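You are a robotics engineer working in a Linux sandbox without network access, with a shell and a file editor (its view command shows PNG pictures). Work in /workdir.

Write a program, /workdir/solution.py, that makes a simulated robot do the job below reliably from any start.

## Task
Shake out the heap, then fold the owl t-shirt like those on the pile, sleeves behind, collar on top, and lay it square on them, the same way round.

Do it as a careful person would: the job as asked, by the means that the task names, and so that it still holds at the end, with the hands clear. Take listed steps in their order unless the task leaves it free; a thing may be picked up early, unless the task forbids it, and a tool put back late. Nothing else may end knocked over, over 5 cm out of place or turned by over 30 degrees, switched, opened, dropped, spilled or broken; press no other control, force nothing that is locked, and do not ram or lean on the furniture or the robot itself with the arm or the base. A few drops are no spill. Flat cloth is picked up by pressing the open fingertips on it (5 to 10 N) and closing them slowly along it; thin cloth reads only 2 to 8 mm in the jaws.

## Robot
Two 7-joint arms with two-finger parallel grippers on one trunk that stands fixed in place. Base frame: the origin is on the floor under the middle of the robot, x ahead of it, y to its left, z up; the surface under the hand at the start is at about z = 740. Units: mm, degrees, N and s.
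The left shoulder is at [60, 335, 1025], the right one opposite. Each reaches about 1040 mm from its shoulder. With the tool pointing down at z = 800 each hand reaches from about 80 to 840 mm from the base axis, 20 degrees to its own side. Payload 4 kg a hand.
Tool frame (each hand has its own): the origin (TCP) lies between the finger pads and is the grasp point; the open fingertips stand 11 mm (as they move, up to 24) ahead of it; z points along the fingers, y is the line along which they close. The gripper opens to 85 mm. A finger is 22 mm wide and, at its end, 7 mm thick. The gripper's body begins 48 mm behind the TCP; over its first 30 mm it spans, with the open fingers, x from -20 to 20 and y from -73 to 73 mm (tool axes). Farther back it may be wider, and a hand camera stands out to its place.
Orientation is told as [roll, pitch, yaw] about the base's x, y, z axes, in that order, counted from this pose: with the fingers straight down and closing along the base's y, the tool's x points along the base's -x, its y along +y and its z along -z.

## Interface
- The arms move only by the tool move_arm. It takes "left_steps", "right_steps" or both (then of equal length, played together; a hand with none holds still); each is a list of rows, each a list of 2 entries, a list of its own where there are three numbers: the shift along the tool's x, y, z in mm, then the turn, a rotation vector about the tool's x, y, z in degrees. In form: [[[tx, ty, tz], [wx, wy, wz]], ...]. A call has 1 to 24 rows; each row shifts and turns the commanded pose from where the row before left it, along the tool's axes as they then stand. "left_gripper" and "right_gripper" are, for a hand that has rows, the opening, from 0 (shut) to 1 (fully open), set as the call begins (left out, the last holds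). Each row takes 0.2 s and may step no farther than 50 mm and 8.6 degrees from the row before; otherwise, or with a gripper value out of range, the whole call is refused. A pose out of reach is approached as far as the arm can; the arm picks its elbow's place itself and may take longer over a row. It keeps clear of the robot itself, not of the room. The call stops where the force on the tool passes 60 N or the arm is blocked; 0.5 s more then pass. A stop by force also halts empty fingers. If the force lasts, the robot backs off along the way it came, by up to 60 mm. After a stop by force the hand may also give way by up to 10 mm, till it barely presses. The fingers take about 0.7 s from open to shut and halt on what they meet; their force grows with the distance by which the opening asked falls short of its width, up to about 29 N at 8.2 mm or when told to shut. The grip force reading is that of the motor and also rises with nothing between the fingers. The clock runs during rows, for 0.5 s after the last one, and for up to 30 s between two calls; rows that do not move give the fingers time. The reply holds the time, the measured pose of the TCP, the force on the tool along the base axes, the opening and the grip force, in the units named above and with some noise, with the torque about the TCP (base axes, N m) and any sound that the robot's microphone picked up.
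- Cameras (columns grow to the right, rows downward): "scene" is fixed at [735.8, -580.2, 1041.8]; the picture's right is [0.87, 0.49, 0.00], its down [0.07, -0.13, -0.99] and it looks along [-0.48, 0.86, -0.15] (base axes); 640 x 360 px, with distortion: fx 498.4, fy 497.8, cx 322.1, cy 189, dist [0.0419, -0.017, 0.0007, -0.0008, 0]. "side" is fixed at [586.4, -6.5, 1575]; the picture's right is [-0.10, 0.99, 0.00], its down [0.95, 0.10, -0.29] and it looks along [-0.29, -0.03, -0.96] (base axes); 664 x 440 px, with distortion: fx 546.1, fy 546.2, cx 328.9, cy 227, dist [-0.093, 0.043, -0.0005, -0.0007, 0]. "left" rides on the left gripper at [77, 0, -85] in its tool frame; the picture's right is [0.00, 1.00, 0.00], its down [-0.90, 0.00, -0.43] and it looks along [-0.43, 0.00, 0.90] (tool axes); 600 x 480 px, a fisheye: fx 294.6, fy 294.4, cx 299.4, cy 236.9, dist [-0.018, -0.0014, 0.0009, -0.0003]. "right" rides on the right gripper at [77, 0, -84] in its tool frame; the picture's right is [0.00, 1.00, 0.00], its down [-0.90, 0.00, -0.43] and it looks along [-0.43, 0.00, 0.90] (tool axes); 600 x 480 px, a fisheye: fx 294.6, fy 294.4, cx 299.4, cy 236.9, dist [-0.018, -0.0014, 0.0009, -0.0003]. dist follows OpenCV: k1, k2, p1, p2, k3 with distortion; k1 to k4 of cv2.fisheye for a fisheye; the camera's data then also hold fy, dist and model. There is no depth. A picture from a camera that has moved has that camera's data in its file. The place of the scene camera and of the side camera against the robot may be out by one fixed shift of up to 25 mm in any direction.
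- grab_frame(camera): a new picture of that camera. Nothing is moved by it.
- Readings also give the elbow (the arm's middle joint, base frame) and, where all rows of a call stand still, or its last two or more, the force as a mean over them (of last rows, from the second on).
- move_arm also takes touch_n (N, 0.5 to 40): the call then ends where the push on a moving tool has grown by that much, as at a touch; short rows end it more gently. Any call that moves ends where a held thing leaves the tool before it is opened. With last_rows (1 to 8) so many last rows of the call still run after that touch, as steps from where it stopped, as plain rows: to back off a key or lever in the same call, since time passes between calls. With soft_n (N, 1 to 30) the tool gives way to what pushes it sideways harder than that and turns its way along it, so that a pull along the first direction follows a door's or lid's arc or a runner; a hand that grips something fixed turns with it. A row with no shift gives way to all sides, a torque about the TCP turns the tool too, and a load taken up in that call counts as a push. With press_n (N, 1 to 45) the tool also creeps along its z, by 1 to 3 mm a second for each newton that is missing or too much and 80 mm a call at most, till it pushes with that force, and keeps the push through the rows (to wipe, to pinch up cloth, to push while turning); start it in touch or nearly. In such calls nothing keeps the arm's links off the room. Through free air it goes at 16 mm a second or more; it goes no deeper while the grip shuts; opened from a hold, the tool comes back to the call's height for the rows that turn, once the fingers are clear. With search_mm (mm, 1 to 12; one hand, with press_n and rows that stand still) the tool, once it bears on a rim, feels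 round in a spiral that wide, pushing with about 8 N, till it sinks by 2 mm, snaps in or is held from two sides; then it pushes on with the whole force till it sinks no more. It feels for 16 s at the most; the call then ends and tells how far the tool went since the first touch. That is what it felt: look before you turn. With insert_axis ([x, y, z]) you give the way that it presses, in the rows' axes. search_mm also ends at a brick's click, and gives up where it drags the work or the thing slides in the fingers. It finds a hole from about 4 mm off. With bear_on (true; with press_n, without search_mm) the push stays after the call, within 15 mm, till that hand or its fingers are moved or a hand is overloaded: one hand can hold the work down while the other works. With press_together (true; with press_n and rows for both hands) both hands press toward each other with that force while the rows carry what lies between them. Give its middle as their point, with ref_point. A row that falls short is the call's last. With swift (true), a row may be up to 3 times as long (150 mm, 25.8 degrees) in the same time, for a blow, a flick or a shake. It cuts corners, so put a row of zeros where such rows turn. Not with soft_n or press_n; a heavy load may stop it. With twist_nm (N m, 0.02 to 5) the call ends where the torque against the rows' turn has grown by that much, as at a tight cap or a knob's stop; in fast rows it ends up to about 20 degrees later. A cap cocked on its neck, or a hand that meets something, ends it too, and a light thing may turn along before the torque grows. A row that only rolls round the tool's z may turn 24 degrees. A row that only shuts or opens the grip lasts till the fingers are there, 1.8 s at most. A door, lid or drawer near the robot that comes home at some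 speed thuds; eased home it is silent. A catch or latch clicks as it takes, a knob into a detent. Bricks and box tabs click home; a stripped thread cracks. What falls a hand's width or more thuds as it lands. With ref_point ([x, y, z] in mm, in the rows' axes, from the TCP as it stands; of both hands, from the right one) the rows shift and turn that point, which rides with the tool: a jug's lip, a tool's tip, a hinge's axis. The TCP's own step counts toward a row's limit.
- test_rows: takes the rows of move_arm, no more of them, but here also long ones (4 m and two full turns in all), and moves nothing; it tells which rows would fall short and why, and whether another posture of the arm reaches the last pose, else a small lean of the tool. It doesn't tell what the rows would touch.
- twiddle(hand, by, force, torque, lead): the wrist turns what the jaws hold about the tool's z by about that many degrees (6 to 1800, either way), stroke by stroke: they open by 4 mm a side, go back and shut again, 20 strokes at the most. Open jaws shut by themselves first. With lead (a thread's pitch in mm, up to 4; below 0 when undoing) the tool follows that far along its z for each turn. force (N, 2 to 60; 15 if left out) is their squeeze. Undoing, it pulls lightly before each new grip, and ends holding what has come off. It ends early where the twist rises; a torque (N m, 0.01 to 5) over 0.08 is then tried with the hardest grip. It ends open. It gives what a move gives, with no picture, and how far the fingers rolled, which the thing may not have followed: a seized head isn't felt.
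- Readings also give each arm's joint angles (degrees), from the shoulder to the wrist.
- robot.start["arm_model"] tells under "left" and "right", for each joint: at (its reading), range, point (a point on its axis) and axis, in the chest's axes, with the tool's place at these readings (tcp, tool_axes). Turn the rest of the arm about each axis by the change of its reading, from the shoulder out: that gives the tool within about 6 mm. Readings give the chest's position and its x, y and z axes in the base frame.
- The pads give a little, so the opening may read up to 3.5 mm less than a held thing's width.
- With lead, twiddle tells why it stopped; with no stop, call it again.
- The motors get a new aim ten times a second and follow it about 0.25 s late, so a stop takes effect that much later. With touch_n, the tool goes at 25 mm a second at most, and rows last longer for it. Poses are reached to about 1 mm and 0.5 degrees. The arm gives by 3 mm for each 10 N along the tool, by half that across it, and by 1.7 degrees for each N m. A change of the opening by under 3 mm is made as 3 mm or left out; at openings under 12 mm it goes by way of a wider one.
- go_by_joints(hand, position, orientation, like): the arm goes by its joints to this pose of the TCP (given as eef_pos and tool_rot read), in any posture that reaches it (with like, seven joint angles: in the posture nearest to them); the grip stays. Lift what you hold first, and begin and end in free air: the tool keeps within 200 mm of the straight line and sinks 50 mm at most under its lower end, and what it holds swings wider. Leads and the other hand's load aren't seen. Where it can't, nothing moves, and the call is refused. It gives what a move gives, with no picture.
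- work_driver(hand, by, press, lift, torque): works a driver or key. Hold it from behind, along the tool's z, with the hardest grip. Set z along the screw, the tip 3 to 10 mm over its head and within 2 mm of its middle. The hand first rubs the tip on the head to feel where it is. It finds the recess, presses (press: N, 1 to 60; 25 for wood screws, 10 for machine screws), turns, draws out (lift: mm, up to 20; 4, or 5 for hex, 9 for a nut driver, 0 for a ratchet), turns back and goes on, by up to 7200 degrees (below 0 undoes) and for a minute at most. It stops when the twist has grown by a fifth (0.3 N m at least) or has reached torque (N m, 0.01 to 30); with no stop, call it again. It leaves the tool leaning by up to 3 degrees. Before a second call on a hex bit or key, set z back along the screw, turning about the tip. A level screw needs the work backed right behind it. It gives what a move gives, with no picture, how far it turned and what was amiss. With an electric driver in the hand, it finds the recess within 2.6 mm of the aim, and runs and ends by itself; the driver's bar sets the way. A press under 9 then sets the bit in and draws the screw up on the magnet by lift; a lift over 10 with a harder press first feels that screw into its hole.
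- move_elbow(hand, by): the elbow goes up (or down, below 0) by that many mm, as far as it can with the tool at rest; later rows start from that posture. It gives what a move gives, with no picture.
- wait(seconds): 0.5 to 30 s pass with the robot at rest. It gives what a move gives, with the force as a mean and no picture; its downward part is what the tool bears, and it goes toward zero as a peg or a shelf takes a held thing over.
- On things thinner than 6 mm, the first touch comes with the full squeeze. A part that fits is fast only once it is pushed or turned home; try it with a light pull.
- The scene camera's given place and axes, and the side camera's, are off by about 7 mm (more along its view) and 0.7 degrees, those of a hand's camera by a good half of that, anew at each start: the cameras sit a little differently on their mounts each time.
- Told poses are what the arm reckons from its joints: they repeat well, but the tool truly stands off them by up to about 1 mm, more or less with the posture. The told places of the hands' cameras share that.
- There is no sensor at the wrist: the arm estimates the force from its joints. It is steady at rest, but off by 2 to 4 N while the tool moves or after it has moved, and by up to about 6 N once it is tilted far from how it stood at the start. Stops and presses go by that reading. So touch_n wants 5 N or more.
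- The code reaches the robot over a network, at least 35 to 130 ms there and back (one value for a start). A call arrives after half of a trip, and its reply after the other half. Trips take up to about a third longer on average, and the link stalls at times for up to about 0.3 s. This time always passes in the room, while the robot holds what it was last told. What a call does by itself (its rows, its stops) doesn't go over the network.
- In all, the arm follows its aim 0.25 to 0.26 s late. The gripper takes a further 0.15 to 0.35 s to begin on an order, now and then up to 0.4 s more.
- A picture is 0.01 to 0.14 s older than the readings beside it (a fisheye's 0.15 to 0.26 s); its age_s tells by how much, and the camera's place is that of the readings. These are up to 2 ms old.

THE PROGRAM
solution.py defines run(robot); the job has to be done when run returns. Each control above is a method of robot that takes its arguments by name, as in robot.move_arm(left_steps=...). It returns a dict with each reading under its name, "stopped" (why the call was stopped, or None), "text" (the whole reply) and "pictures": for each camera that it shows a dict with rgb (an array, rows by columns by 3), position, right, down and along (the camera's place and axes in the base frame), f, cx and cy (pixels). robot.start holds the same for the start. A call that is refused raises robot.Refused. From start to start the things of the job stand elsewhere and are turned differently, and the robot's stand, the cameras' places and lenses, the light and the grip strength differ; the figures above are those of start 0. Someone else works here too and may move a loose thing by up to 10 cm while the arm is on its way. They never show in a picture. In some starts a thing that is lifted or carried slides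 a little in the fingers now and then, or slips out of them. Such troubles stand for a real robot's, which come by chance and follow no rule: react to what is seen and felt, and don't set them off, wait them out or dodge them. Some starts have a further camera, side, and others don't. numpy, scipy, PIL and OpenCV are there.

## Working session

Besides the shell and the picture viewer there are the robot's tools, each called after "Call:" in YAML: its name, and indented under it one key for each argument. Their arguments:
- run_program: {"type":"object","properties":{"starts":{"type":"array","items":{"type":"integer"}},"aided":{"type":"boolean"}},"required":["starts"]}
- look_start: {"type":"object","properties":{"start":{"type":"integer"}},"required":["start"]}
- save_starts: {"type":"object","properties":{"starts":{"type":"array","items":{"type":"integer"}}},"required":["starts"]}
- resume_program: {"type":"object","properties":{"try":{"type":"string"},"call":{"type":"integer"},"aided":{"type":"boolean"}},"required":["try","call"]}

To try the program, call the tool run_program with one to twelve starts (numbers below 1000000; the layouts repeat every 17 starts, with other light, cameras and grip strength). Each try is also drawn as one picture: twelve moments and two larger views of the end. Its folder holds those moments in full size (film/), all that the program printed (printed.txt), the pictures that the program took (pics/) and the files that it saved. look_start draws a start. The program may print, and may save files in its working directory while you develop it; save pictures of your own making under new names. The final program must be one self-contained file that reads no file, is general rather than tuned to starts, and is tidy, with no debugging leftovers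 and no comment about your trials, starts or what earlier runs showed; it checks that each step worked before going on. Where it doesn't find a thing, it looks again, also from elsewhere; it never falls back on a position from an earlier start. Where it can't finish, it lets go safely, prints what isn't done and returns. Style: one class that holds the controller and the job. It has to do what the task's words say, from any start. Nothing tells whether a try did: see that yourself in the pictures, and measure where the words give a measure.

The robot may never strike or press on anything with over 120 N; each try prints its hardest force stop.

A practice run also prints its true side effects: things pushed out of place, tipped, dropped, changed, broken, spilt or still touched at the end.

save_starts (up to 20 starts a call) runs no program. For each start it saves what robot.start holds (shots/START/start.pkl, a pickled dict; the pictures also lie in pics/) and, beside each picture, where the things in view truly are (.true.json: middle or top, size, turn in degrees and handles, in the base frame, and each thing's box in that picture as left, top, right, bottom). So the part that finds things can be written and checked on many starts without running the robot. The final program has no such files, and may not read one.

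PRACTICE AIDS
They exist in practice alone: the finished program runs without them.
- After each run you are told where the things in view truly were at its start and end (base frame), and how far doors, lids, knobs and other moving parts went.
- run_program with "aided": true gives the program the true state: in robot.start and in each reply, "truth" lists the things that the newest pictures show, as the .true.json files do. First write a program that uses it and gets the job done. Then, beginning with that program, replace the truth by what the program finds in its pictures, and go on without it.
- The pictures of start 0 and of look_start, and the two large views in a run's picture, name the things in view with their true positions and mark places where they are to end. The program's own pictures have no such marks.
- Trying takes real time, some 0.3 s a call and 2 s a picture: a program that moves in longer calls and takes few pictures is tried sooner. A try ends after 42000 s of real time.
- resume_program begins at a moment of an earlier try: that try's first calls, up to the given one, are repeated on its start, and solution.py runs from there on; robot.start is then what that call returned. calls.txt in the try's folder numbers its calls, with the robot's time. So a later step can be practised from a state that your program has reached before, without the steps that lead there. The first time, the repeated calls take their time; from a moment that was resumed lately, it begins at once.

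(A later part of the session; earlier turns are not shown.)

```bash
cd /workdir && cat see.py
```

```text
from arm import *
from collections import namedtuple

# The shirt as it lies flat (mm).
BODY_WIDTH, BODY_LENGTH = 320.0, 428.0

Frame = namedtuple("Frame", "origin heading")


def at(frame, along, across=0.0):
    return frame.origin + vec(along, across) @ axes(frame.heading)


def within(frame, points):
    """Coordinates of points along and across a frame."""
    return np.moveaxis((points - frame.origin) @ axes(frame.heading).T, -1, 0)


def cells(points):
    index = np.clip(np.round((points - ORIGIN) / CELL).astype(int), 0, np.array(GRID.shape[:2]) - 1)
    return index[..., 0], index[..., 1]


def overview(pictures, z):
    """Top view of the level z: its colours, where every picture shows cloth, and what is seen at all."""
    views = [top_view(picture, z) for picture in pictures]
    total = sum(weight for _, weight in views)
    rgb = sum(rgb * weight[..., None] for rgb, weight in views) / np.maximum(total, 1e-9)[..., None]
    seen = np.any([weight > 0.08 for _, weight in views], 0)
    return rgb, seen & np.all([cloth(colours) | (weight <= 0.08) for colours, weight in views], 0), seen


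def table_top(rgb, seen, inside):
    """The table round a point on it: it ends where the picture first gets darker along a straight line."""
    light = np.log(cv2.GaussianBlur(rgb.max(-1), (0, 0), 1.0) + 5)
    light[~grow(seen, -6) | grow(cloth(rgb), 40)] = np.nan
    way = np.arange(60, 900, CELL)
    samples = np.stack(np.meshgrid(way, np.arange(-300, 301, 12.0), indexing="ij"), -1)
    top = np.ones(GRID.shape[:2], bool)
    for side in (0, 90, 180, 270):
        headings = side + np.arange(-10, 11, 1.0)
        rows = np.array([light[cells(inside + samples @ axes(heading))] for heading in headings])
        drops = np.clip(rows[:, :-6] - rows[:, 6:], -0.5, 0.5)
        drop = np.nansum(drops, 2) / np.maximum(np.isfinite(drops).sum(2), 25)
        drop = ndimage.uniform_filter1d(drop, 5, axis=1)
        edges = np.flatnonzero(drop.max(0) > 0.2)
        if len(edges):
            window = drop[:, :edges[0] + 15]
            turn, step = np.unravel_index(window.argmax(), window.shape)
            top &= within(Frame(inside, headings[turn]), GRID)[0] < way[step + 3]
    return top


def owl_sightings(pictures, z):
    """For each picture that shows a whole owl: the camera's place, and the owl's middle and heading on the level z."""
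    found = []
    for picture in pictures:
        rgb, weight = top_view(picture, z)
        whole = grow(weight > 0.1, -70)
        found += [(picture["position"], *owl) for owl in owls(rgb) if whole[cells(owl[0])]][:1]
    return found


def meeting_point(rays):
    """The point that is nearest to all these rays (origin, direction)."""
    across = [np.eye(3) - np.outer(d, d) / (d @ d) for _, d in rays]
    return np.linalg.solve(sum(across), sum(a @ origin for a, (origin, _) in zip(across, rays)))


def find_hem(rim):
    """The end of the cloth that is most like the shirt's hem, and by how much it differs from one (mm)."""

    def fit(heading):
        along, across = within(Frame(0.0, heading), rim)
        start = along.min()
        slices = [across[np.abs(along - start - depth) < 6] for depth in (30, 55, 80, 105, 130)]
        if not all(map(len, slices)):
            return np.inf, None
        left, right = np.array([(s.max(), s.min()) for s in slices]).T
        middle, width = np.mean(left + right) / 2, np.mean(left - right)
        ends = [along[np.abs(across - middle - offset) < 6] for offset in np.linspace(-0.42, 0.42, 7) * width]
        end = np.array([e.min() for e in ends])
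        misfit = left.std() + right.std() + 2 * end.std() + abs(width - BODY_WIDTH) / 3
        return misfit, Frame(vec(np.median(end), middle) @ axes(heading), heading)

    return min((fit(heading) for heading in np.arange(-180, 180, 2.0)), key=lambda found: found[0])


def hem_corners(rim, hem):
    """The left and the right corner, as seen from the hem."""
    along, across = within(hem, rim)
    return [rim[np.argmax(np.where(along < 90, side * across - along, -np.inf))] for side in (1, -1)]


def find_collar(rim, frame):
    """The middle between the collar's two peaks at the frame's far end, or None if the collar does not lie open."""
    along, across = within(frame, rim)
    top = (along > along.max() - 60) & (np.abs(across) < 150)
    left, right = (rim[top][np.argmax((along + 0.2 * side * across)[top])] for side in (1, -1))
    neck = Frame((left + right) / 2, bearing(left - right) - 90)
    dip, beside = within(neck, rim[top])
    dip = dip[np.abs(beside) < 15]
    return neck.origin if 75 < length(left - right) < 130 and len(dip) and dip.max() < -4 else None


def side_edges(rim, frame, stations):
    """How far the cloth reaches to the left and to the right of the frame at these places along it."""
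    along, across = within(frame, rim)
    slices = [across[np.abs(along - u) < 7] for u in stations]
    return np.array([(s.max(), s.min()) if len(s) else (0, 0) for s in slices]).T


def centred(rim, frame, stations):
    """The frame, shifted and turned onto the line midway between the cloth's sides."""
    slope, offset = np.polyfit(stations, side_edges(rim, frame, stations).mean(0), 1)
    return Frame(at(frame, 0, offset), frame.heading + np.degrees(np.arctan(slope)))


def flat_body(rim, hem):
    """The frame of a shirt that lies flat at its full length, from the collar and away from the hem; else None."""
    neck = find_collar(rim, hem)
    if neck is None or length(neck - hem.origin) < BODY_LENGTH - 45:
        return None
    return Frame(neck, bearing(neck - at(centred(rim, hem, (50, 90, 130)), 90)))


def cuffs(rim, hem):
    """The tips of the left and the right sleeve, as seen from the hem."""
    along, across = within(hem, rim)
    return [rim[np.argmax(side * across + 0.4 * along)] for side in (1, -1)]


def lies_face_up(rgb, mask, hem):
    """The owl's belly is towards the hem, unless the owl shows on a flap that is turned over."""
    belly = mask & pink(rgb, 1.7)
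    along = within(hem, GRID)[0]
    return belly.sum() * CELL ** 2 > 300 and along[belly].mean() < along[mask & pink(rgb)].mean() + 4


def farthest_pair(rim):
    spans = np.linalg.norm(rim[:, None] - rim[None], axis=-1)
    return rim[list(np.unravel_index(spans.argmax(), spans.shape))]


def neighbouring_pair(rim):
    """The corner that stands out most from the cloth's longest span, and the nearer end of that span."""
    ends = farthest_pair(rim)
    corner = rim[np.argmax(np.abs(within(Frame(ends[0], bearing(ends[1] - ends[0])), rim)[1]))]
    return corner, min(ends, key=lambda end: abs(length(end - corner) - BODY_WIDTH))


def inward(mask, point):
    """The bearing from a corner of the cloth into it."""
    near = GRID[mask]
    return bearing(near[np.linalg.norm(near - point, axis=1) < 40].mean(0) - point)
```

```bash
cd /workdir && head -c 29000 job.py
```

```text
from see import *

OPEN, PINCH_OPENING, RELEASE_OPENING = 85.0, 40.0, 24.0
# A pinch is centred this far inside an edge; it then holds the cloth this far from that edge.
PINCH_DEPTH, BITE = 10.0, 28.0
HOVER, STROKE = 110.0, 32.0
# The hands' way while the shirt is laid out, as (mm past the middle of its place, height).
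HEM_SWEEP = ((-200, 450), (-250, 400), (-40, 180), (160, 36), (195, 10), (217, 16))
ANY_SWEEP = ((-120, 430), (-170, 340), (-40, 170), (150, 26), (165, 36))
ATTEMPTS = 4

# What one hand does with the cloth: the bearings along which it may pinch, the best first; its way,
# from the pinch to the release and one stroke beyond it; whether it keeps its lean.
Track = namedtuple("Track", "closings way steady")
Waypoint = namedtuple("Waypoint", "place height turn lean", defaults=(0.0, (0.0, 0.0)))
Pile = namedtuple("Pile", "frame top length width")


def corner_grips(mask, corners):
    """Pinch places at these corners of the cloth, and their closings."""
    closings = [inward(mask, corner) for corner in corners]
    return [(corner + PINCH_DEPTH * unit(closing), closing + vec(0, -22, 22, -45, 45, -60, 60))
            for corner, closing in zip(corners, closings)]


def end_grips(rim, frame, inset, deeper):
    """Pinch places and closings, in the frame, at the end of a folded shape that lies behind its origin."""
    along, across = within(frame, rim)
    left, right = side_edges(rim, frame, [along.min() + 40])[:, 0]
    half = max((left - right) / 2 - inset, 66)
    grips = []
    for side in (1, -1):
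        v = (left + right) / 2 + side * half
        end = np.argmin(along + 3 * np.maximum(0, np.abs(across - v) - 6))
        grips.append((vec(along[end] + 12 + deeper, v), -side * vec(0, 22, 45, 68, 90)))
    return grips


def turning_over(frame, start, end, closings, rise, landing):
    """The track that turns a flap over, from one point of the frame to another."""
    shares = (0, 0.12, 0.45, 0.8, 1, 1 + STROKE / length(end - start))
    heights = (2, 0.55 * rise, rise, 0.55 * rise + landing / 2, landing, landing + 10)
    way = [Waypoint(at(frame, *(start + share * (end - start))), height) for share, height in zip(shares, heights)]
    return Track(frame.heading + closings, way, True)


class Setback(Exception):
    """A step did not work."""


class ShirtFolder:
    """The controller of both arms, and the job."""

    def __init__(self, robot):
        self.robot = robot
        self.reading = robot.start
        self.aim = {hand: self.measured(hand) for hand in HANDS}
        self.mounts = {hand: np.zeros(6) for hand in HANDS}
        self.table = self.clutter = self.pile = self.bench = self.shirt_at = None
        self.on_pile = False

    # Moving

    def measured(self, hand):
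        frame = Rotation.from_euler("xyz", self.reading[hand + "_tool_rot"], degrees=True).as_matrix() @ TOOL_DOWN
        fingers = frame[:, 2]
        lean = unit(bearing(fingers)) * np.degrees(np.arccos(np.clip(-fingers[2], -1, 1)))
        pose = vec(*(self.reading[hand + "_eef_pos"] + TIP * fingers), 0, *lean)
        upright = TOOL_DOWN @ tool_axes(pose).T @ frame @ TOOL_DOWN
        roll = self.reading[hand + "_joint angles"][6] * (1 if hand == "right" else -1)
        pose[3] = wrap(bearing(upright[:, 0]), easy_yaw(hand, pose) + roll)
        return pose

    def play(self, paths, grip=None, **options):
        """Runs rows through these poses; tells whether the hands got to the end."""
        arrived = True
        for first in range(0, len(next(iter(paths.values()))), 24):
            call = dict(options)
            for hand, path in paths.items():
                rows = call[hand + "_steps"] = []
                for pose in path[first:first + 24]:
                    old, new = tool_axes(self.aim[hand]), tool_axes(pose)
                    shift = (pose - self.aim[hand])[:3] - TIP * (new - old)[:, 2]
                    turn = Rotation.from_matrix(old.T @ new).as_rotvec(degrees=True)
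                    rows.append([(shift @ old).tolist(), turn.tolist()])
                    self.aim[hand] = pose
                if grip is not None:
                    call[hand + "_gripper"] = grip / OPEN
            try:
                self.reading = self.robot.move_arm(**call)
                arrived = not (self.reading["stopped"] or "out of reach" in self.reading["text"])
            except self.robot.Refused:
                arrived = False
            if not arrived:
                break
        self.aim.update({hand: self.measured(hand) for hand in paths})
        return arrived

    def rows_through(self, routes, step=44.0):
        paths = {hand: [self.aim[hand]] for hand in routes}
        for goals in zip(*routes.values()):
            legs = {hand: in_reach(hand, goal) - paths[hand][-1] for hand, goal in zip(routes, goals)}
            count = int(max(max(length(leg[:3]) / step, length(leg[3:]) / 8.0) for leg in legs.values())) + 1
            while max(turn_between(paths[hand][-1] + leg * k / count, paths[hand][-1] + leg * (k + 1) / count)
                      for hand, leg in legs.items() for k in range(count)) > 8.5:
                count += 1
            for hand, leg in legs.items():
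                paths[hand] += list(paths[hand][-1] + np.linspace(0, leg, count + 1)[1:])
        return {hand: [in_reach(hand, pose) for pose in path[1:]] for hand, path in paths.items()}

    def move(self, routes, grip=None, step=44.0):
        if not self.play(self.rows_through(routes, step), grip):
            raise Setback("an arm was stopped on its way")

    def stay(self, hands, rows, grip=None):
        self.play({hand: [self.aim[hand]] * rows for hand in hands}, grip)

    def raised(self, hand, height):
        pose = self.aim[hand].copy()
        pose[2] = max(pose[2], TABLE + height)
        return eased(hand, pose) if pose[2] > self.aim[hand][2] else pose

    def parked(self, hand):
        pose = vec(450, 1.6 * SHOULDER[hand][1], TABLE + 310, 0, 0, 0)
        pose[3] = np.clip(self.aim[hand][3], easy_yaw(hand, pose) - 100, easy_yaw(hand, pose) + 100)
        return pose

    def travel(self, goals, grip):
        """Takes empty hands to these poses, well above the table; a hand without one gets out of the way."""
        self.move({hand: [self.raised(hand, HOVER), goals[hand] if hand in goals else self.parked(hand)]
                   for hand in HANDS}, grip)

    def wound_up(self, hand):
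        """Has the shoulder turned round, the elbow sunk or the wrist turned over?"""
        pose, joints = self.aim[hand], self.reading[hand + "_joint angles"]
        elbow = arm_posture(hand, pose[:3], pointing(pose[4:]))[0]
        return abs(joints[0]) > 125 or joints[5] < 0 or self.reading[hand + "_elbow"][2] < elbow[2] - 120

    def unwind(self, hand):
        """Brings an arm back to its easy posture, with the other one out of its way."""
        self.play(self.rows_through({other: [self.raised(other, 250), self.parked(other)]
                                     for other in HANDS if other != hand}))
        self.play(self.rows_through({hand: [self.raised(hand, 250)]}))
        position = self.parked(hand)[:3]
        outward = bearing(position - SHOULDER[hand])
        joints = [-np.sign(SHOULDER[hand][1]) * outward, 18, 0, 88, 0, 74, 0]
        with contextlib.suppress(self.robot.Refused):
            self.reading = self.robot.go_by_joints(hand=hand, position=position.tolist(),
                                                   orientation=[0, 0, wrap(outward + 180)], like=joints)
        self.aim[hand] = self.measured(hand)

    # Planning

    def choices(self, hand, track):
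        """The ways in which this hand can follow the track, each with its cost."""
        places = [vec(*point.place, TABLE + point.height, point.turn, *point.lean) for point in track.way]
        found = []
        for closing, splay in itertools.product(track.closings, (0, 28)):
            base = vec(0, -splay * np.sign(SHOULDER[hand][1]))
            leans = [np.outer(TILTS, unit(closing + 90 + pose[3])) for pose in places]
            strains = [arm_posture(hand, pose[:3], pointing(lean))[2] for pose, lean in zip(places, leans)]
            tilt = np.argmin(10 * strains[0] + track.steady * np.max(strains, 0)
                             + 0.5 * np.linalg.norm(leans[0] - base, axis=1))
            poses = [vec(*places[0][:4], *leans[0][tilt])]
            poses += [eased(hand, pose + vec(0, 0, 0, 0, *(lean[tilt] if track.steady else base)))
                      for pose, lean in zip(places[1:], leans[1:])]
            for yaw in wrap(closing) + 90 + 180 * np.arange(-2, 4):
                twist = max(abs(pose[3] + yaw - easy_yaw(hand, pose)) for pose in poses)
                if twist < 158:
                    route = [lifted_clear(pose + vec(0, 0, 0, yaw, 0, 0)) for pose in poses]
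                    hover = eased(hand, route[0] + vec(0, 0, HOVER, 0, 0, 0))
                    moments = [*np.linspace(self.raised(hand, HOVER), hover, 5)[1:], *route]
                    balls = np.array([arm_balls(hand, pose) for pose in moments])
                    strain = sum(max(0, arm_posture(hand, pose[:3], pointing(pose[4:]))[2] - 8) for pose in route)
                    scraping = max(0.0, TABLE + 4 - np.min(balls[:, 1:, 2] - balls[:, 1:, 3]))
                    cost = (5 * strain + 10 * scraping + length(route[0][4:]) + 0.5 * abs(closing - track.closings[0])
                            + 0.3 * max(length(pose[4:]) for pose in route) + 0.5 * max(0, twist - 120)
                            + 0.02 * abs(yaw - self.aim[hand][3]))
                    found.append((cost, {hand: [hover] + route}, balls))
        return sorted(found, key=lambda choice: choice[0])

    def plan(self, *tracks):
        """Gives the tracks to the hands: the cost, and for each hand a route that begins over the pinch."""
        best = (np.inf, {})
        for hands in (HANDS, HANDS[::-1]):
            first = self.choices(hands[0], tracks[0])
            second = (self.choices(hands[1], tracks[1]) if tracks[1:]
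                      else [(0.0, {}, arm_balls(hands[1], self.parked(hands[1])))])
            for (cost, route, balls), (other_cost, other_route, other_balls) in itertools.product(first, second):
                if cost + other_cost < best[0]:
                    gap = arm_gap(balls, other_balls)
                    total = cost + other_cost + 0.3 * max(0, 60 - gap) + 10 * max(0, 10 - gap)
                    if total < best[0]:
                        best = (total, {**route, **other_route})
        return best

    # Handling cloth

    def pinch(self, routes, opening=PINCH_OPENING, thickest=25):
        """Presses the open fingertips on the cloth and shuts them."""
        if not routes:
            raise Setback("the hands cannot get at the shirt")
        self.travel({hand: route[0] for hand, route in routes.items()}, opening)
        self.move({hand: [route[1] + vec(0, 0, thickest + 30, 0, 0, 0)] for hand, route in routes.items()})
        unloaded = {hand: self.reading[hand + "_wrist_force"][2] for hand in routes}
        self.play(self.rows_through({hand: route[1:2] for hand, route in routes.items()}, 10), touch_n=14)
        for _ in range(12):
            missing = {hand: 6.5 - self.reading[hand + "_wrist_force"][2] + unloaded[hand] for hand in routes}
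            if max(map(abs, missing.values())) < 2.5:
                break
            self.move({hand: [self.aim[hand] - vec(0, 0, np.clip(0.45 * force, -6, 3), 0, 0, 0)]
                       for hand, force in missing.items()})
        if any(self.aim[hand][2] > route[1][2] + thickest for hand, route in routes.items()):
            raise Setback("something is in the way of a pinch")
        self.stay(routes, 1, grip=0)
        self.check_hold(routes)

    def holds(self, hand):
        return 0.6 < self.reading[hand + "_width"] < RELEASE_OPENING - 3

    def check_hold(self, hands):
        for hand in hands:
            if not self.holds(hand):
                raise Setback(f"there is no cloth in the {hand} hand")

    def let_go(self, routes):
        """Opens the hands a little and strokes on, which lays the pinched edge flat."""
        self.stay(routes, 1, grip=RELEASE_OPENING)
        self.move({hand: [route[-1], eased(hand, route[-1] + vec(0, 0, 60, 0, 0, 0))]
                   for hand, route in routes.items()}, step=20)

    def carry(self, *tracks):
        routes = self.plan(*tracks)[1]
        self.pinch(routes)
        self.move({hand: route[2:-1] for hand, route in routes.items()}, step=32)
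        self.check_hold(routes)
        self.let_go(routes)

    def put_down(self):
        """After a setback: lowers what hangs from the hands onto the work place, lets go and withdraws."""
        hanging = [hand for hand in HANDS if self.holds(hand) and self.aim[hand][2] > TABLE + 130]
        if hanging:
            self.play(self.rows_through({hand: [self.raised(hand, 350), self.parked(hand) if hand not in hanging
                                                else self.raised(hand, 350)] for hand in HANDS}))
            shift = self.bench.origin - np.mean([self.aim[hand][:2] for hand in hanging], 0)
            self.play(self.rows_through({hand: [eased(hand, vec(*(self.aim[hand][:2] + shift), z, self.aim[hand][3], 0, 0))
                                                for z in (self.aim[hand][2], TABLE + 70)] for hand in hanging}))
            self.shirt_at, self.on_pile = self.bench.origin, False
        self.stay(HANDS, 1, grip=PINCH_OPENING)
        self.play(self.rows_through({hand: [self.raised(hand, 200)] for hand in HANDS}))

    def persist(self, step):
        """Tries a step, which begins with a look, up to three times."""
        for _ in range(2):
            try:
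                return step()
            except Setback:
                self.put_down()
        return step()

    # Looking

    def picture(self, hand):
        return self.robot.grab_frame(camera=hand)["pictures"][hand]

    def look(self, place):
        """Pictures of this place from both hands."""
        goals = {}
        for hand, side in zip(HANDS, (-1, 1)):
            goals[hand] = eased(hand, vec(place[0] - 40, place[1], TABLE, 180, 0, 20 * side), back=440)
        with contextlib.suppress(Setback):
            self.travel(goals, OPEN)
        for hand in filter(self.wound_up, HANDS):
            self.unwind(hand)
        if any(length((self.aim[hand] - goals[hand])[:3]) > 40 for hand in HANDS):
            self.travel(goals, OPEN)
        self.stay(HANDS, 1)
        return [remount(self.picture(hand), self.mounts[hand]) for hand in HANDS]

    def see_pile(self, place, top):
        """Looks at the pile that is about here and this high."""
        for _ in range(3):
            pictures = self.look(place)
            sightings = owl_sightings(pictures, top)
            if sightings:
                _, place, heading = min(sightings, key=lambda owl: length(owl[1] - place))
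                _, mask, seen = overview(pictures, top - 5)
                for whole in patches(mask, 20000):
                    patch = grow(grow(whole, -20), 20)
                    if patch[cells(place)] and seen[grow(patch, 8)].all():
                        centre, heading, long, wide = folded_box(grow(patch, 10) & whole, heading)
                        return Pile(Frame(centre, heading), top, long + 10, wide + 10)
        raise Setback("the pile is not to be seen")

    def pile_area(self, margin):
        along, across = within(self.pile.frame, GRID)
        return (np.abs(along) < self.pile.length / 2 + margin) & (np.abs(across) < self.pile.width / 2 + margin)

    def survey(self):
        """Finds the pile, the heap, the table, and on it a place to work."""
        shots = [(hand, self.robot.start["pictures"][hand]) for hand in HANDS]
        between = np.mean([self.aim[hand][:2] for hand in HANDS], 0)
        shots += zip(HANDS, self.look(vec(550, between[1])))
        self.mounts = mount_errors(shots)
        pictures = [remount(picture, self.mounts[hand]) for hand, picture in shots]
        level = TABLE + 45
        for y in (between[1] - 200, between[1] + 200, None):
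            sightings = owl_sightings(pictures, level)
            if len(sightings) > 1:
                break
            if y is None:
                raise Setback("no pile of owl shirts is to be seen")
            pictures += self.look(sightings[0][1] if sightings else vec(550, y))
        owl = meeting_point([(camera, vec(*middle, level) - camera) for camera, middle, _ in sightings])
        self.pile = self.see_pile(owl[:2], owl[2])
        rgb, mask, seen = overview(pictures, TABLE + 4)
        things = patches(mask & ~self.pile_area(15), 12000)
        heap = min(things, key=lambda patch: np.linalg.norm(GRID[patch] - between, axis=1).mean())
        self.shirt_at = GRID[heap].mean(0)
        self.table = table_top(rgb, seen, self.shirt_at)
        self.clutter = grow(np.any([patch for patch in things if patch is not heap] + [heap & ~heap], 0), 20)
        self.bench = self.work_place()

    def work_place(self):
        """Where the shirt shall lie, from collar to hem: it has room there and both arms get at it."""
        room = ndimage.distance_transform_edt(self.table & ~self.clutter & ~self.pile_area(25)) * CELL
        halves = ((215, 160), (90, 160), (-35, 200), (-110, 220), (-175, 130), (-215, 55))
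        shirt = vec(*[(u, share * half) for u, half in halves for share in (-1, -0.4, 0.4, 1)])
        origins, best = GRID[::5, ::5].reshape(-1, 2), (np.inf, None)
        for heading in np.arange(-30, 31, 10.0):
            cramped = np.maximum(0, 40 - room[cells(origins[:, None] + shirt @ axes(heading))])
            cost = 10 * np.sum(cramped ** 2, 1) + 2 * heading ** 2 + 0.2 * np.linalg.norm(origins, axis=1)
            for hand, side in zip(HANDS, (1, -1)):
                for point in ((-110, 200 * side), (-110, -200 * side), (-200, 80 * side), (200, 80 * side)):
                    reach = np.linalg.norm(origins + vec(*point) @ axes(heading) - SHOULDER[hand][:2], axis=1)
                    cost += 0.05 * np.maximum(0, reach - 640) ** 2 + 0.1 * np.maximum(0, 320 - reach) ** 2
            best = min(best, (cost.min(), Frame(origins[cost.argmin()], heading)), key=lambda found: found[0])
        return best[1]

    def see_shirt(self):
        """The top view, and the shirt in it."""
        elsewhere = [at(self.bench, 0, aside) for aside in (0, 300, -300)]
        for _ in range(5):
            rgb, mask, seen = overview(self.look(self.shirt_at), TABLE + 4)
            found = patches(mask & ~self.pile_area(15) & ~self.clutter, 12000)
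            if found:
                rim = outline(found[0])
                looked_at, self.shirt_at = self.shirt_at, (rim.min(0) + rim.max(0)) / 2
                if seen[grow(found[0], 6)].all() or length(looked_at - self.shirt_at) < 25:
                    return rgb, found[0]
            elif elsewhere:
                self.shirt_at = elsewhere.pop(0)
        raise Setback("the shirt is not to be seen")

    def see_body(self, body):
        """The shirt's outline, and this frame moved to where the collar now is."""
        rim = outline(self.see_shirt()[1])
        neck = find_collar(rim, body)
        return rim, body if neck is None else Frame(neck, body.heading)

    # Shaking out

    def shake_plan(self, grips, lay, side, sweep):
        """Up by two grips (place, closings), the first to this side of the frame lay, and down along that frame."""
        span = grips[0][0] - grips[1][0]
        line = Frame(grips[1][0] + span / 2, bearing(span))
        turn = wrap(lay.heading + 90 * side - line.heading)
        half = np.clip(length(span) / 2 - 6, 110, 200)
        taut = half if sweep is HEM_SWEEP else 240
        tracks = []
        for (place, closings), sign in zip(grips, (1, -1)):
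            way = [Waypoint(place, 2), Waypoint(place, 90)]
            for share, rise in ((0.25, 0.5), (0.5, 0.75), (0.75, 0.92), (1, 1)):
                centre = line.origin + share * (at(lay, sweep[0][0]) - line.origin)
                way.append(Waypoint(centre + sign * half * unit(line.heading + share * turn),
                                    rise * sweep[0][1], share * turn))
            way += [Waypoint(at(lay, u, sign * side * taut), z, turn) for u, z in sweep[:-1]]
            way.append(Waypoint(at(lay, sweep[-1][0], sign * side * (taut + STROKE)), sweep[-1][1], turn))
            tracks.append(Track(closings, way, False))
        return (*self.plan(*tracks), taut)

    def sideways_plan(self, grips, sweep, sides=(1, -1)):
        """Leaves the shirt crosswise with its hem between the arms, so that it can then be turned either way."""
        sense = (-1 if sweep is HEM_SWEEP else 1) * np.sign(self.bench.origin[1] + 1)
        plans = []
        for angle in (90, 115, 65):
            lay = Frame(at(self.bench, -40), self.bench.heading + sense * angle)
            plans += [self.shake_plan(grips, lay, side, sweep) for side in sides]
            best = min(plans, key=lambda plan: plan[0])
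            if best[0] < 250:
                break
        return best

    def shake_out(self, routes, planned_half):
        """Lifts the shirt by two corners, stretches and shakes it, and draws it out on the table."""
        self.pinch(routes)
        self.move({hand: route[2:7] for hand, route in routes.items()})
        self.check_hold(routes)
        apart = vec(*unit(bearing(self.aim["left"] - self.aim["right"])), 0, 0, 0, 0)
        outward = {"left": apart, "right": -apart}
        wide = {hand: [eased(hand, route[7] + 30 * outward[hand])] for hand, route in routes.items()}
        self.play(self.rows_through(wide, 10), touch_n=5)
        wider = length((self.aim["left"] - self.aim["right"])[:2]) / 2 - planned_half - 4
        routes = {hand: [eased(hand, pose + wider * outward[hand]) for pose in route[7:]]
                  for hand, route in routes.items()}
        self.move({hand: route[:1] for hand, route in routes.items()})
        self.play({hand: [self.aim[hand] - vec(0, 0, dip, 0, 0, 0) for dip in (90, 0, 90, 0, 0)] for hand in HANDS},
                  swift=True)
        self.check_hold(routes)
        self.move({hand: route[1:-1] for hand, route in routes.items()})
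        self.let_go(routes)
        self.shirt_at = self.bench.origin

    def spread(self):
        """Shakes the shirt out till it lies flat on its front; gives its frame, from the collar and away from the hem."""
        pickers = itertools.cycle((farthest_pair, neighbouring_pair))
        for _ in range(12):
            rgb, mask = self.see_shirt()
            rim = outline(mask)
            misfit, hem = find_hem(rim)
            if misfit > 45:
                plan = self.sideways_plan(corner_grips(mask, next(pickers)(rim)), ANY_SWEEP)
            elif lies_face_up(rgb, mask, hem):
                grips = corner_grips(mask, cuffs(rim, hem))
                plan = self.shake_plan(grips, Frame(at(self.bench, -20), self.bench.heading + 180), -1, ANY_SWEEP)
                if plan[0] > 500:
                    plan = self.sideways_plan(grips, ANY_SWEEP, (-1,))
            else:
                body = flat_body(rim, hem)
                if body and abs(wrap(body.heading - self.bench.heading + 180)) < 30:
                    return rim, body
                grips = [(corner + vec(12, -side * 8) @ axes(hem.heading), hem.heading - side * vec(90, 70, 50, 30, 10))
                         for corner, side in zip(hem_corners(rim, hem), (1, -1))]
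                plan = self.shake_plan(grips, self.bench, -1, HEM_SWEEP)
                if plan[0] > 500:
                    plan = self.sideways_plan(grips, HEM_SWEEP, (-1,))
            try:
                self.shake_out(*plan[1:])
            except Setback:
                self.put_down()
        raise Setback("the shirt does not lie flat")

    # Folding

    def fold_edge(self, rim, body, side, station, crease, shift, landing):
        """Turns this side's edge in, at a place along the body; gives the outline and the frame afterwards."""
        for deeper in (0, 5, 10):
            edge = np.max(side * side_edges(rim, body, [station]))
            try:
                self.carry(turning_over(body, vec(station, side * (edge - PINCH_DEPTH - deeper)),
                                        vec(station + shift, side * (2 * crease - edge + BITE + 8 + deeper)),
                                        vec(90, 70, 110, 50, 130),
                                        max(0.8 * (edge - BITE - crease) + 8, landing + 15), landing))
            except Setback:
                self.put_down()
            rim, body = self.see_body(body)
            if np.max(side * side_edges(rim, body, [station])) < crease + 42:
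                return rim, body
        raise Setback("a side of the shirt does not stay folded")

    def fold_sides(self, rim, body):
        """Folds both sides with their sleeves onto the back; the strip narrows towards the hem."""
        half = self.pile.width / 2
        for side, landing in ((-1, 20), (1, 30)):
            along, across = within(body, rim)
            corner = np.argmax(np.where(along < along.min() + 90, side * across - along, -np.inf))
            rim, body = self.fold_edge(rim, body, side, along[corner] + 18, half - self.V[0], 0, 14)
            rim, body = self.fold_edge(rim, body, side, -112, half - self.V[1], self.V[2], landing)
        return rim, centred(rim, body, np.arange(-280, -50, 20))
    V = (19, 4, 26)

    def fold_hem_up(self, rim, strip):
        """Folds the strip in half; gives the packet's outline and frame."""
        for deeper in (0, 5, 10):
            grips = end_grips(rim, strip, 26, deeper)
            half = (grips[0][0][1] - grips[1][0][1]) / 2
            try:
                self.carry(*[turning_over(strip, place, vec(-place[0] - 2 * self.pile.length - 40, side * half),
                                          closings, 150, 24) for (place, closings), side in zip(grips, (1, -1))])
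            except Setback:
                self.put_down()
            rim, strip = self.see_packet(strip)
            if np.ptp(within(strip, rim)[0]) < BODY_LENGTH - 60:
                return rim, strip
        raise Setback("the hem cannot be picked up")

    def see_packet(self, frame):
        """The folded shirt's outline, and this frame moved to the middle of its collar end."""
        rim = outline(self.see_shirt()[1])
        end = within(frame, rim)[0].max()
        return rim, Frame(at(frame, end, side_edges(rim, frame, end - np.arange(50, 200, 20)).mean()), frame.heading)

    # Laying on the pile

    def lay_on_pile(self, rim, packet, deeper=0):
        """Lifts the packet by its fold and lets it down on the pile, collar first; so the owl comes on top."""
        pile, top = self.pile, self.pile.top - TABLE
        base, mirror = (top, 1) if self.on_pile else (0, -1)
        turn = wrap(pile.frame.heading - packet.heading + 90 - 90 * mirror)
        grips = end_grips(rim, packet, 22, deeper)
        mean_hang = -np.mean([place[0] for place, _ in grips])
        forward, tracks = self.LEAN * unit(pile.frame.heading), []
        for (u, v), closings in grips:
            hang, end = -u, u + mean_hang / 2 + 28
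            way = [Waypoint(at(packet, u + share * hang, v), height) for share, height in
                   ((0, base + 6), (0.15, base + 0.5 * hang), (0.6, base + hang + 10), (0.6, top + hang + 45))]
            way += [Waypoint(at(pile.frame, end + ahead - lean * self.LEAN * 0.6, mirror * v), top + height, turn, lean * forward) for ahead, height, lean in
                    ((hang - 18, hang + 45, 1), (hang - 18, hang + 5, 1), (hang - 40, hang - 35, 1), (0.5 * hang, 0.55 * hang, 0.6),
                     (30, 50, 0), (0, 22, 0), (-45, 26, 0))]
            tracks.append(Track(packet.heading + closings, way, True))
        routes = self.plan(*tracks)[1]
        self.pinch(routes, thickest=40)
        self.move({hand: route[2:6] for hand, route in routes.items()}, step=32)
        self.stay(routes, 7)
        self.check_hold(routes)
        self.on_pile = True
        self.move({hand: route[6:-1] for hand, route in routes.items()}, step=22)
        self.let_go(routes)
    LEAN = 0

    def see_result(self):
        """Pictures from over the pile's two sides and from beyond them."""
        return [picture for aside in (80, -80) for picture in self.look(at(self.pile.frame, -20, aside))]

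    def take_off_pile(self):
        """Lifts the shirt off the pile with one hand and draws it out on the work place."""
        place, top = at(self.pile.frame, 30), self.pile.top - TABLE
        way = [Waypoint(place, top + 4), Waypoint(place, top + 390), Waypoint(at(self.bench, 120), top + 390),
               Waypoint(at(self.bench, 120), 250), Waypoint(at(self.bench, -120), 30), Waypoint(at(self.bench, -130), 40)]
        routes = self.plan(Track(self.pile.frame.he
```

```bash
cd /workdir && tail -c +29001 job.py; echo ------; cat dev.py solution.py
```

```text
ading + vec(90, 45, 135, 0), way, False))[1]
        self.pinch(routes, opening=60, thickest=70)
        self.move({hand: route[2:-1] for hand, route in routes.items()})
        self.check_hold(routes)
        self.let_go(routes)
        self.shirt_at, self.on_pile = self.bench.origin, False
------
import sys,time,traceback
sys.path.insert(0,'/workdir')
from job import *
from lib import layout
class Dev(ShirtFolder):
    def __init__(s,robot):
        s.t0=time.time(); s.n=0; s.truth=robot.start.get('truth')
        super().__init__(robot)
    def play(s,paths,grip=None,**o):
        ok=super().play(paths,grip,**o); L=s.reading
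        st=[f.name for f in traceback.extract_stack()[:-1] if 'job.py' in f.filename or 'solution.py' in f.filename]
        t=f"{'>'.join(st[-4:])} t={L['t']} real={time.time()-s.t0:.0f}"
        for h in paths: t+=f" | {h[0]} {np.round(s.measured(h)).astype(int).tolist()} F{L[h+'_wrist_force']} w{L[h+'_width']} j1 {L[h+'_joint angles'][0]:.0f} j2 {L[h+'_joint angles'][1]:.0f} j6 {L[h+'_joint angles'][5]:.0f} e{L[h+'_elbow'][2]-arm_posture(h,s.aim[h][:3],pointing(s.aim[h][4:]))[0][2]:.0f}"
        print(t)
        for l in L['text'].split('\n'):
            if any(k in l for k in('reach','stop','sound','left the','short','slip','clear')): print('     !',l[:250],L['left_joint angles'],L['right_joint angles'])
        sys.stdout.flush(); return ok
    def picture(s,h):
        g=s.robot.grab_frame(camera=h)
        if g.get('truth'): s.truth=g['truth']
        return g['pictures'][h]
    def plan(s,*tr):
        t=time.time(); b=super().plan(*tr); print(f'   plan cost {b[0]:.0f} cpu {time.time()-t:.1f}',{h:np.round(r[1]).astype(int).tolist() for h,r in b[1].items()} if b[1] else None); return b
    def tr(s):
        for t in s.truth or []:
            if t['name'].startswith('owl'): print('   truth',np.array(t['own_corners'],int).tolist(),'neck',t['neck'],'open',t['lies_open'],'top',t['top_z'],'corners',np.array(t['corners'],int)[:,:2].tolist())
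    def snap(s,rgb,tag,c,marks=(),mask=None,half=280):
        im=rgb.astype(np.uint8)[:,:,::-1].copy()
        if mask is not None: cv2.drawContours(im,cv2.findContours(mask.astype(np.uint8),0,1)[0],-1,(255,255,255),1)
        for m in marks: i,j=cells(np.array(m[:2])); cv2.circle(im,(int(j),int(i)),2,(0,0,255),-1)
        i,j=cells(np.array(c)); n=half//2; im=np.pad(im,((n,n),(n,n),(0,0)))[i:i+2*n,j:j+2*n]
        s.n+=1; cv2.imwrite(f'v{s.n:02d}_{tag}.png',im[::-1,::-1])
    def see_shirt(s,tag=None):
        tag=tag or [f.name for f in traceback.extract_stack()[:-1] if not f.name.startswith('see_')][-1]
        rgb,mask=super().see_shirt(); s.snap(rgb,tag,s.shirt_at); s.tr()
        if tag=='spread':
            rim=outline(mask); m,hem=find_hem(rim); n=find_collar(rim,hem) if hem else None
            s.note('hem',round(min(m,999)),hem,hem and lies_face_up(rgb,mask,hem),None if n is None else length(n-hem.origin),'area',int(mask.sum()*4))
        return rgb,mask
    def widths(s,tag,rim,f,us=(-380,-300,-220,-140,-60)):
        n=find_collar(rim,f); a=within(f,rim)[0]; s.note(tag,f,*np.round(side_edges(rim,f,us)).astype(int),'len',round(np.ptp(a)),'collar',n is not None and within(f,n))
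    def note(s,*a): print('   #',*[np.round(x,1).tolist() if isinstance(x,(np.ndarray,float,np.floating)) else (np.round(x.origin).tolist(),round(float(x.heading),1)) if isinstance(x,Frame) else x for x in a])
    def unwind(s,h):
        a=s.reading[h+'_joint angles']; super().unwind(h); s.note('UNWIND',h,a,s.reading[h+'_joint angles'],s.reading['stopped'])
    def put_down(s):
        print('   PUTDOWN',repr(sys.exc_info()[1])); super().put_down()
    def restore(s,d):
        import glob,re; from cam import load
        d='/workdir/runs/'+d; shots=[(h,load(f[:-4])) for h in HANDS for f in sorted(glob.glob(f'{d}/pics/*_{h}.png'))[:2]]
        s.mounts=mount_errors(shots); l=[l for l in open(d+'/printed.txt') if '# pile' in l][0]; print(l,end='')
        n=list(map(float,re.findall(r'-?\d+\.\d+',l))); s.pile=Pile(Frame(vec(*n[:2]),n[2]),*n[3:6]); s.bench=Frame(vec(*n[6:8]),n[8])
        s.shirt_at=s.bench.origin; s.clutter=GRID[...,1]<s.pile.frame.origin[1]
    def watch(s,tag,cam='left'):
        s.picture(cam); t=[t for t in s.truth if t['name'].startswith('owl')]
        if t: print('   ~',tag,np.array(t[0]['own_corners'],int).tolist(),'neck',np.array(t[0]['neck'],int).tolist(),'hem d',round(length(np.subtract(*t[0]['own_corners'][:2]))),'top',t[0]['top_z'])
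def pop_variant():
    import fcntl
    with open('/workdir/queue.txt','r+') as f:
        fcntl.flock(f,fcntl.LOCK_EX); L=f.read().split('\n'); f.seek(0); f.truncate(); f.write('\n'.join(L[1:]))
    print('VARIANT',L[0],time.strftime('%H:%M:%S')); return L[0]
def finish(s,tag='end'):
    pics=s.see_result(); rgb,mask,seen=overview(pics[1:3],s.pile.top+15)
    s.snap(rgb,tag,s.pile.frame.origin,[at(s.pile.frame,a*114,b*94) for a in (1,-1) for b in (1,-1)]); s.tr()
    T=[t for t in s.truth or [] if t['name'].startswith('owl')]; f=lambda p:np.round(within(s.pile.frame,np.array(p)[...,:2]).T).astype(int).tolist()
    for t in T: print('   END hem',f(t['own_corners'][:2]),'cuffs',f(t['own_corners'][2:]),'neck',f(t['neck']),'box',f(t['corners']),'top',t['top_z'])
    import pickle; pickle.dump((pics,s.pile,s.truth),open(f'{tag}.pkl','wb'))
    return pics
import sys; sys.path.insert(0,'/workdir')
from dev import *
def run(robot):
    s=Dev(robot); L=layout(robot)
    k={1:(0,35,0),2:(1,0,1),3:(2,35,1),4:(0,35,0),5:(1,35,0),6:(2,0,0),7:(0,0,1),8:(1,0,0),9:(2,0,0),11:(0,0,1),13:(1,35,1),15:(2,35,0)}.get(L,(0,0,0))
    s.V=((19,4,26),(27,5,32),(15,8,22))[k[0]]; s.LEAN=k[1]; print('VARIANT',L,s.V,k)
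    try:
        s.survey(); s.note('pile',*s.pile,'bench',s.bench)
        rim,body=s.spread(); s.widths('flat',rim,body)
        rim,strip=s.fold_sides(rim,body); s.widths('strip',rim,strip)
        rim,pk=s.fold_hem_up(rim,strip); s.widths('packet',rim,pk,(-190,-140,-90,-50))
        s.pile=s.see_pile(s.pile.frame.origin,s.pile.top); s.note('pile',*s.pile,'bench',s.bench)
        s.persist(lambda:s.lay_on_pile(*s.see_packet(pk)))
        pics=finish(s)
        if k[2]:
            s.take_off_pile(); s.spread()
        else:
            m=overview(pics,s.pile.top+18)[1]&s.pile_area(40); p=patches(m,10000)[0]; rim=outline(p)
            c,h,l,w=folded_box(p,s.pile.frame.heading); s.note('box',within(s.pile.frame,c),h-s.pile.frame.heading,l,w)
            s.lay_on_pile(rim,Frame(c+l/2*unit(h),h)); finish(s,'relay')
    except Setback as e:
        print('SETBACK',e); s.picture('scene')
    except Exception: traceback.print_exc(file=sys.stdout)
    print('\n'*3+' '*3000)
```

```bash
cd /workdir && cat cam.py vs.py ends.py fake.py; ls runs/013_start23 runs/013_start23/pics; cat runs/013_start23/printed.txt | cut -c1-260 | head -30; ls shots 2>/dev/null
```

```text
import numpy as np, cv2, json, pickle
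def load(path):
    d=json.load(open(path+'.json')); d['rgb']=cv2.imread(path+'.png')[:,:,::-1].copy()
    for k in('position','right','down','along','dist'): d[k]=np.array(d[k])
    return d
def project(p,P):
    d=P-p['position']; x=d@p['right']; y=d@p['down']; z=d@p['along']; k=p['dist']
    if p['model']=='fisheye':
        r=np.hypot(x,y)+1e-9; t=np.arctan2(r,z); t2=t*t
        s=t*(1+t2*(k[0]+t2*(k[1]+t2*(k[2]+t2*k[3]))))/r; u=x*s; v=y*s; ok=t<1.12
    else:
        ok=z>1; z=np.maximum(z,1); x=x/z;y=y/z; r2=x*x+y*y; s=1+r2*(k[0]+r2*(k[1]+r2*k[4])); ok&=r2<1
        u=x*s+2*k[2]*x*y+k[3]*(r2+2*x*x); v=y*s+k[2]*(r2+2*y*y)+2*k[3]*x*y
    u=u*p['f']+p['cx']; v=v*p['fy']+p['cy']; h,w=p['rgb'].shape[:2]
    return u,v,ok&(u>=0)&(u<=w-1)&(v>=0)&(v<=h-1)
def ortho(p,z=740,x0=100,x1=1200,y0=-900,y1=1000,res=2):
    X,Y=np.meshgrid(np.arange(x1,x0,-res),np.arange(y1,y0,-res),indexing='ij')
    u,v,ok=project(p,np.stack([X,Y,np.full(X.shape,z)],-1).astype(float))
    im=cv2.remap(p['rgb'],u.astype('f4'),v.astype('f4'),cv2.INTER_LINEAR); im[~ok]=0
    return im,ok
import sys,glob,re,cv2,numpy as np
# vs.py RUN pattern scale cols : sheets of saved top views, one row per start when cols is 0
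run,pat=sys.argv[1:3]; sc=float(sys.argv[3]); cols=int(sys.argv[4]); sel=eval(sys.argv[5]) if len(sys.argv)>5 else None
rows=[]
for d in sorted(glob.glob(f'runs/{run}*'),key=lambda d:int(re.findall(r'start(\d+)',d)[0])):
    n=int(re.findall(r'start(\d+)',d)[0]); r=[]
    if sel and n not in sel: continue
    for f in sorted(glob.glob(f'{d}/v*.png')):
        if not re.search(pat,f.split('/')[-1]): continue
        im=cv2.imread(f); im=cv2.resize(im,None,fx=sc,fy=sc,interpolation=cv2.INTER_AREA if sc<1 else cv2.INTER_CUBIC)
        cv2.putText(im,f'{n} '+f.split('/')[-1][1:-4],(3,12),0,.42,(0,0,200),1); r.append(im)
    if r: rows.append(r)
T=[t for r in rows for t in r]; h=max(t.shape[0] for t in T); w=max(t.shape[1] for t in T)
if cols: rows=[T[i:i+cols] for i in range(0,len(T),cols)]
m=max(map(len,rows)); Z=np.zeros((h,w,3),np.uint8)
cv2.imwrite('view/a.png',np.vstack([np.hstack([cv2.copyMakeBorder(t,0,h-t.shape[0],0,w-t.shape[1],0) for t in r]+[Z]*(m-len(r))) for r in rows]))
import cv2,numpy as np,glob,sys,re,pickle
from job import *
# ends.py RUN [tag] [starts]: close-ups of the pile from the four result pictures
run=sys.argv[1]; tag=sys.argv[2] if len(sys.argv)>2 else 'end'; sel=eval(sys.argv[3]) if len(sys.argv)>3 else None; rows=[]
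for f in sorted(glob.glob(f'runs/{run}_start*/{tag}.pkl'),key=lambda f:(int(re.findall(r'start(\d+)',f)[0]),f)):
    n=int(re.findall(r'start(\d+)',f)[0])
    if sel and n not in sel: continue
    pics,pile,_=pickle.load(open(f,'rb')); r=[]
    for p in (pics[0],pics[-1]):
        a,b=np.meshgrid(np.arange(150,-150,-1.0),np.arange(140,-140,-1.0),indexing='ij'); P=pile.frame.origin+np.dstack([a,b])@axes(pile.frame.heading)
        u,v=project(p,np.dstack([P,np.full(a.shape,pile.top+15)])); im=cv2.remap(p['rgb'],u.astype(np.float32),v.astype(np.float32),cv2.INTER_CUBIC)[:,:,::-1].copy()
        cv2.putText(im,f.split('/')[1].replace('_start','/')+' '+f.split('/')[2][:-4],(4,14),0,.5,(0,0,200),1); r.append(im)
    rows.append(np.hstack(r))
while len(rows)>3 and len(rows)%3: rows.append(rows[0]*0)
cv2.imwrite('view/a.png',np.vstack([np.hstack(rows[k:k+3]) for k in range(0,len(rows),3)]))
# kinematic dry run with pictures from an earlier run
import sys,glob,pickle
from dev import *
from cam import load
i=int(sys.argv[1])
class R:
    class Refused(Exception): pass
    def __init__(s):
        s.start=pickle.load(open(f'shots/{i}/start.pkl','rb')); s.r=dict(s.start); s.k={h:0 for h in HANDS}
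    def move_arm(s,**a):
        r=s.r=dict(s.r); r['text']=''; r['stopped']=None
        for h in HANDS:
            if h+'_steps' not in a: continue
            p=np.array(r[h+'_eef_pos'],float); M=Rotation.from_euler('xyz',r[h+'_tool_rot'],degrees=True).as_matrix()@TOOL_DOWN
            for t,w in a[h+'_steps'][:3 if a.get('touch_n')==5 else 99]:
                assert length(t)<=50*(3 if a.get('swift') else 1) and length(w)<=8.6,(t,w)
                p=p+M@t; M=M@Rotation.from_rotvec(w,degrees=True).as_matrix()
            r[h+'_eef_pos']=p.tolist(); r[h+'_tool_rot']=Rotation.from_matrix(M@TOOL_DOWN).as_euler('xyz',degrees=True).tolist()
            q=D.aim[h]; j=list(r[h+'_joint angles']); j[6]=(q[3]-easy_yaw(h,q))*(1 if h=='right' else -1); r[h+'_joint angles']=j; r[h+'_elbow']=[0,0,1500]; r[h+'_width']=max(2,85*a.get(h+'_gripper',r[h+'_width']/85)); r[h+'_wrist_force']=[0,0,max(0,3*(744-q[2]))]
            r['t']=round(r['t']+len(a[h+'_steps'])*.1+.25,1)
        return r
    def grab_frame(s,camera):
        if camera=='scene': return {'pictures':{camera:None}}
        fs=sorted(glob.glob(f'runs/005_start{i}/pics/*_{camera}.png')) or [f'shots/{i}/pics/000_{camera}.png']*2; k=s.k[camera]; s.k[camera]+=1
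        return {'pictures':{camera:load(fs[0][:-4])}}
import solution,dev,os,json
th=json.load(open(f'shots/{i}/pics/000_right.true.json'))['things']; t=max([t for t in th if t['name']=='folded t-shirt'],key=lambda t:t['centre'][2])
def sp(s,p,top): print('owl',p,top); return Pile(Frame(vec(*t['centre'][:2]),t['yaw']+90),788,225,188)
Dev.see_pile=sp
def ss(s,tag=''):
    D.look(D.shirt_at); s.c=getattr(s,'c',0)+1; Z=np.zeros(GRID.shape[:2]+(3,))
    if s.c==1: return Z,np.linalg.norm((GRID-s.shirt_at)@axes(-55).T/(125,90),axis=-1)<1
    f=Frame(at(s.bench,215),s.bench.heading+180) if s.c>2 else Frame(at(s.bench,-40,-180),s.bench.heading+90)
    u,v=within(f,GRID); v=np.abs(v)
    m=(u>0)&(u<428)&(v<160)|(u>250)&(u<390)&(v<210)&(u+v<570)
    m&=u<428-np.maximum(0,v-53)*.5; m&=~((u>413)&(v<45))
    if s.c==2: m&=u<300
    w=within(f,GRID)[1]
    if s.c>=4: m&=(w>-80)|(u>150)
    if s.c>=5: m&=w>-95
    if s.c>=6: m&=(w<80)|(u>150)
    if s.c>=7: m&=w<95
    if s.c>=8: m&=u>200
    if s.c>=10: raise Setback('fake over')
    return Z,m
Dev.see_shirt=ss
import job
job.lies_face_up=dev.lies_face_up=lambda *a:False
job.mount_errors=lambda s:{h:np.zeros(6) for h in HANDS}
job.owl_sightings=lambda p,z:[(vec(500,k,1200),vec(*t['centre'][:2]),0) for k in (0,200)]
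old=Dev.__init__
def init(s,r):
    global D; D=s; old(s,r); s.truth=[]; s.snap=lambda *a,**k:None
Dev.__init__=init
solution.run(R())
runs/013_start23:
calls.txt
film
film.png
pics
printed.txt
solution.py

runs/013_start23/pics:
000_left.json
000_left.png
000_right.json
000_right.png
000_scene.json
000_scene.png
000_side.json
000_side.png
004_left.json
004_left.png
005_right.json
005_right.png
009_left.json
009_left.png
010_right.json
010_right.png
014_left.json
014_left.png
015_right.json
015_right.png
016_scene.json
016_scene.png
VARIANT 4 (19, 4, 26) (0, 35, 0)
survey>look>travel>move t=5.5 real=3 | l [487, 409, 1153, 180, 3, -20] F[-1.2, 0.6, 0.6] w85.0 j1 -16 j2 20 j6 105 e-2 | r [510, 109, 1153, 180, 0, 20] F[0.0, 0.5, -0.2] w85.0 j1 44 j2 39 j6 102 e-2
run>survey>look>stay t=6.2 real=4 | l [487, 409, 1153, 180, 3, -20] F[-1.2, 0.7, 0.6] w85.0 j1 -16 j2 20 j6 105 e-2 | r [510, 109, 1153, 180, 0, 20] F[0.0, 0.5, -0.1] w85.0 j1 44 j2 39 j6 102 e-1
survey>look>travel>move t=10.5 real=10 | l [511, 210, 1154, 180, 0, -20] F[0.8, 0.9, 1.2] w85.0 j1 6 j2 19 j6 98 e-0 | r [509, -91, 1153, 180, 0, 20] F[1.5, 0.3, 1.3] w85.0 j1 35 j2 23 j6 98 e-5
run>survey>look>stay t=12.0 real=11 | l [511, 210, 1154, 180, 0, -20] F[0.7, 0.9, 1.2] w85.0 j1 6 j2 19 j6 98 e-0 | r [509, -91, 1153, 180, 0, 20] F[1.4, 0.3, 1.3] w85.0 j1 35 j2 23 j6 98 e-5
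survey>look>travel>move t=15.9 real=15 | l [465, 543, 1169, 180, 6, -11] F[-0.6, 0.2, -0.5] w85.0 j1 -26 j2 22 j6 108 e-3 | r [488, 245, 1127, 180, 3, 29] F[0.3, 0.5, 0.1] w85.0 j1 54 j2 42 j6 85 e-1
run>survey>look>stay t=17.4 real=16 | l [465, 544, 1169, 180, 6, -11] F[-0.2, 0.6, 0.0] w85.0 j1 -26 j2 22 j6 108 e-3 | r [488, 246, 1125, 180, 3, 29] F[0.3, 0.9, 0.6] w85.0 j1 54 j2 42 j6 85 e-1
SETBACK no pile of owl shirts is to be seen



                                                                                                                                                                                                                                                                    
0
1
10
11
12
13
14
15
16
2
3
4
5
6
7
8
9
```

```bash
cd /workdir && python - <<'E'
import glob,cv2,numpy as np
fs=sorted(f for f in glob.glob('runs/013_start23/pics/*.png') if 'left' in f or 'right' in f)
print(fs)
ims=[cv2.resize(cv2.imread(f),None,fx=0.66,fy=0.66) for f in fs[:8]]
while len(ims)%4: ims.append(ims[0]*0)
cv2.imwrite('view/a.png',np.vstack([np.hstack(ims[i:i+4]) for i in range(0,len(ims),4)]))
E
```

```text
['runs/013_start23/pics/000_left.png', 'runs/013_start23/pics/000_right.png', 'runs/013_start23/pics/004_left.png', 'runs/013_start23/pics/005_right.png', 'runs/013_start23/pics/009_left.png', 'runs/013_start23/pics/010_right.png', 'runs/013_start23/pics/014_left.png', 'runs/013_start23/pics/015_right.png']
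```

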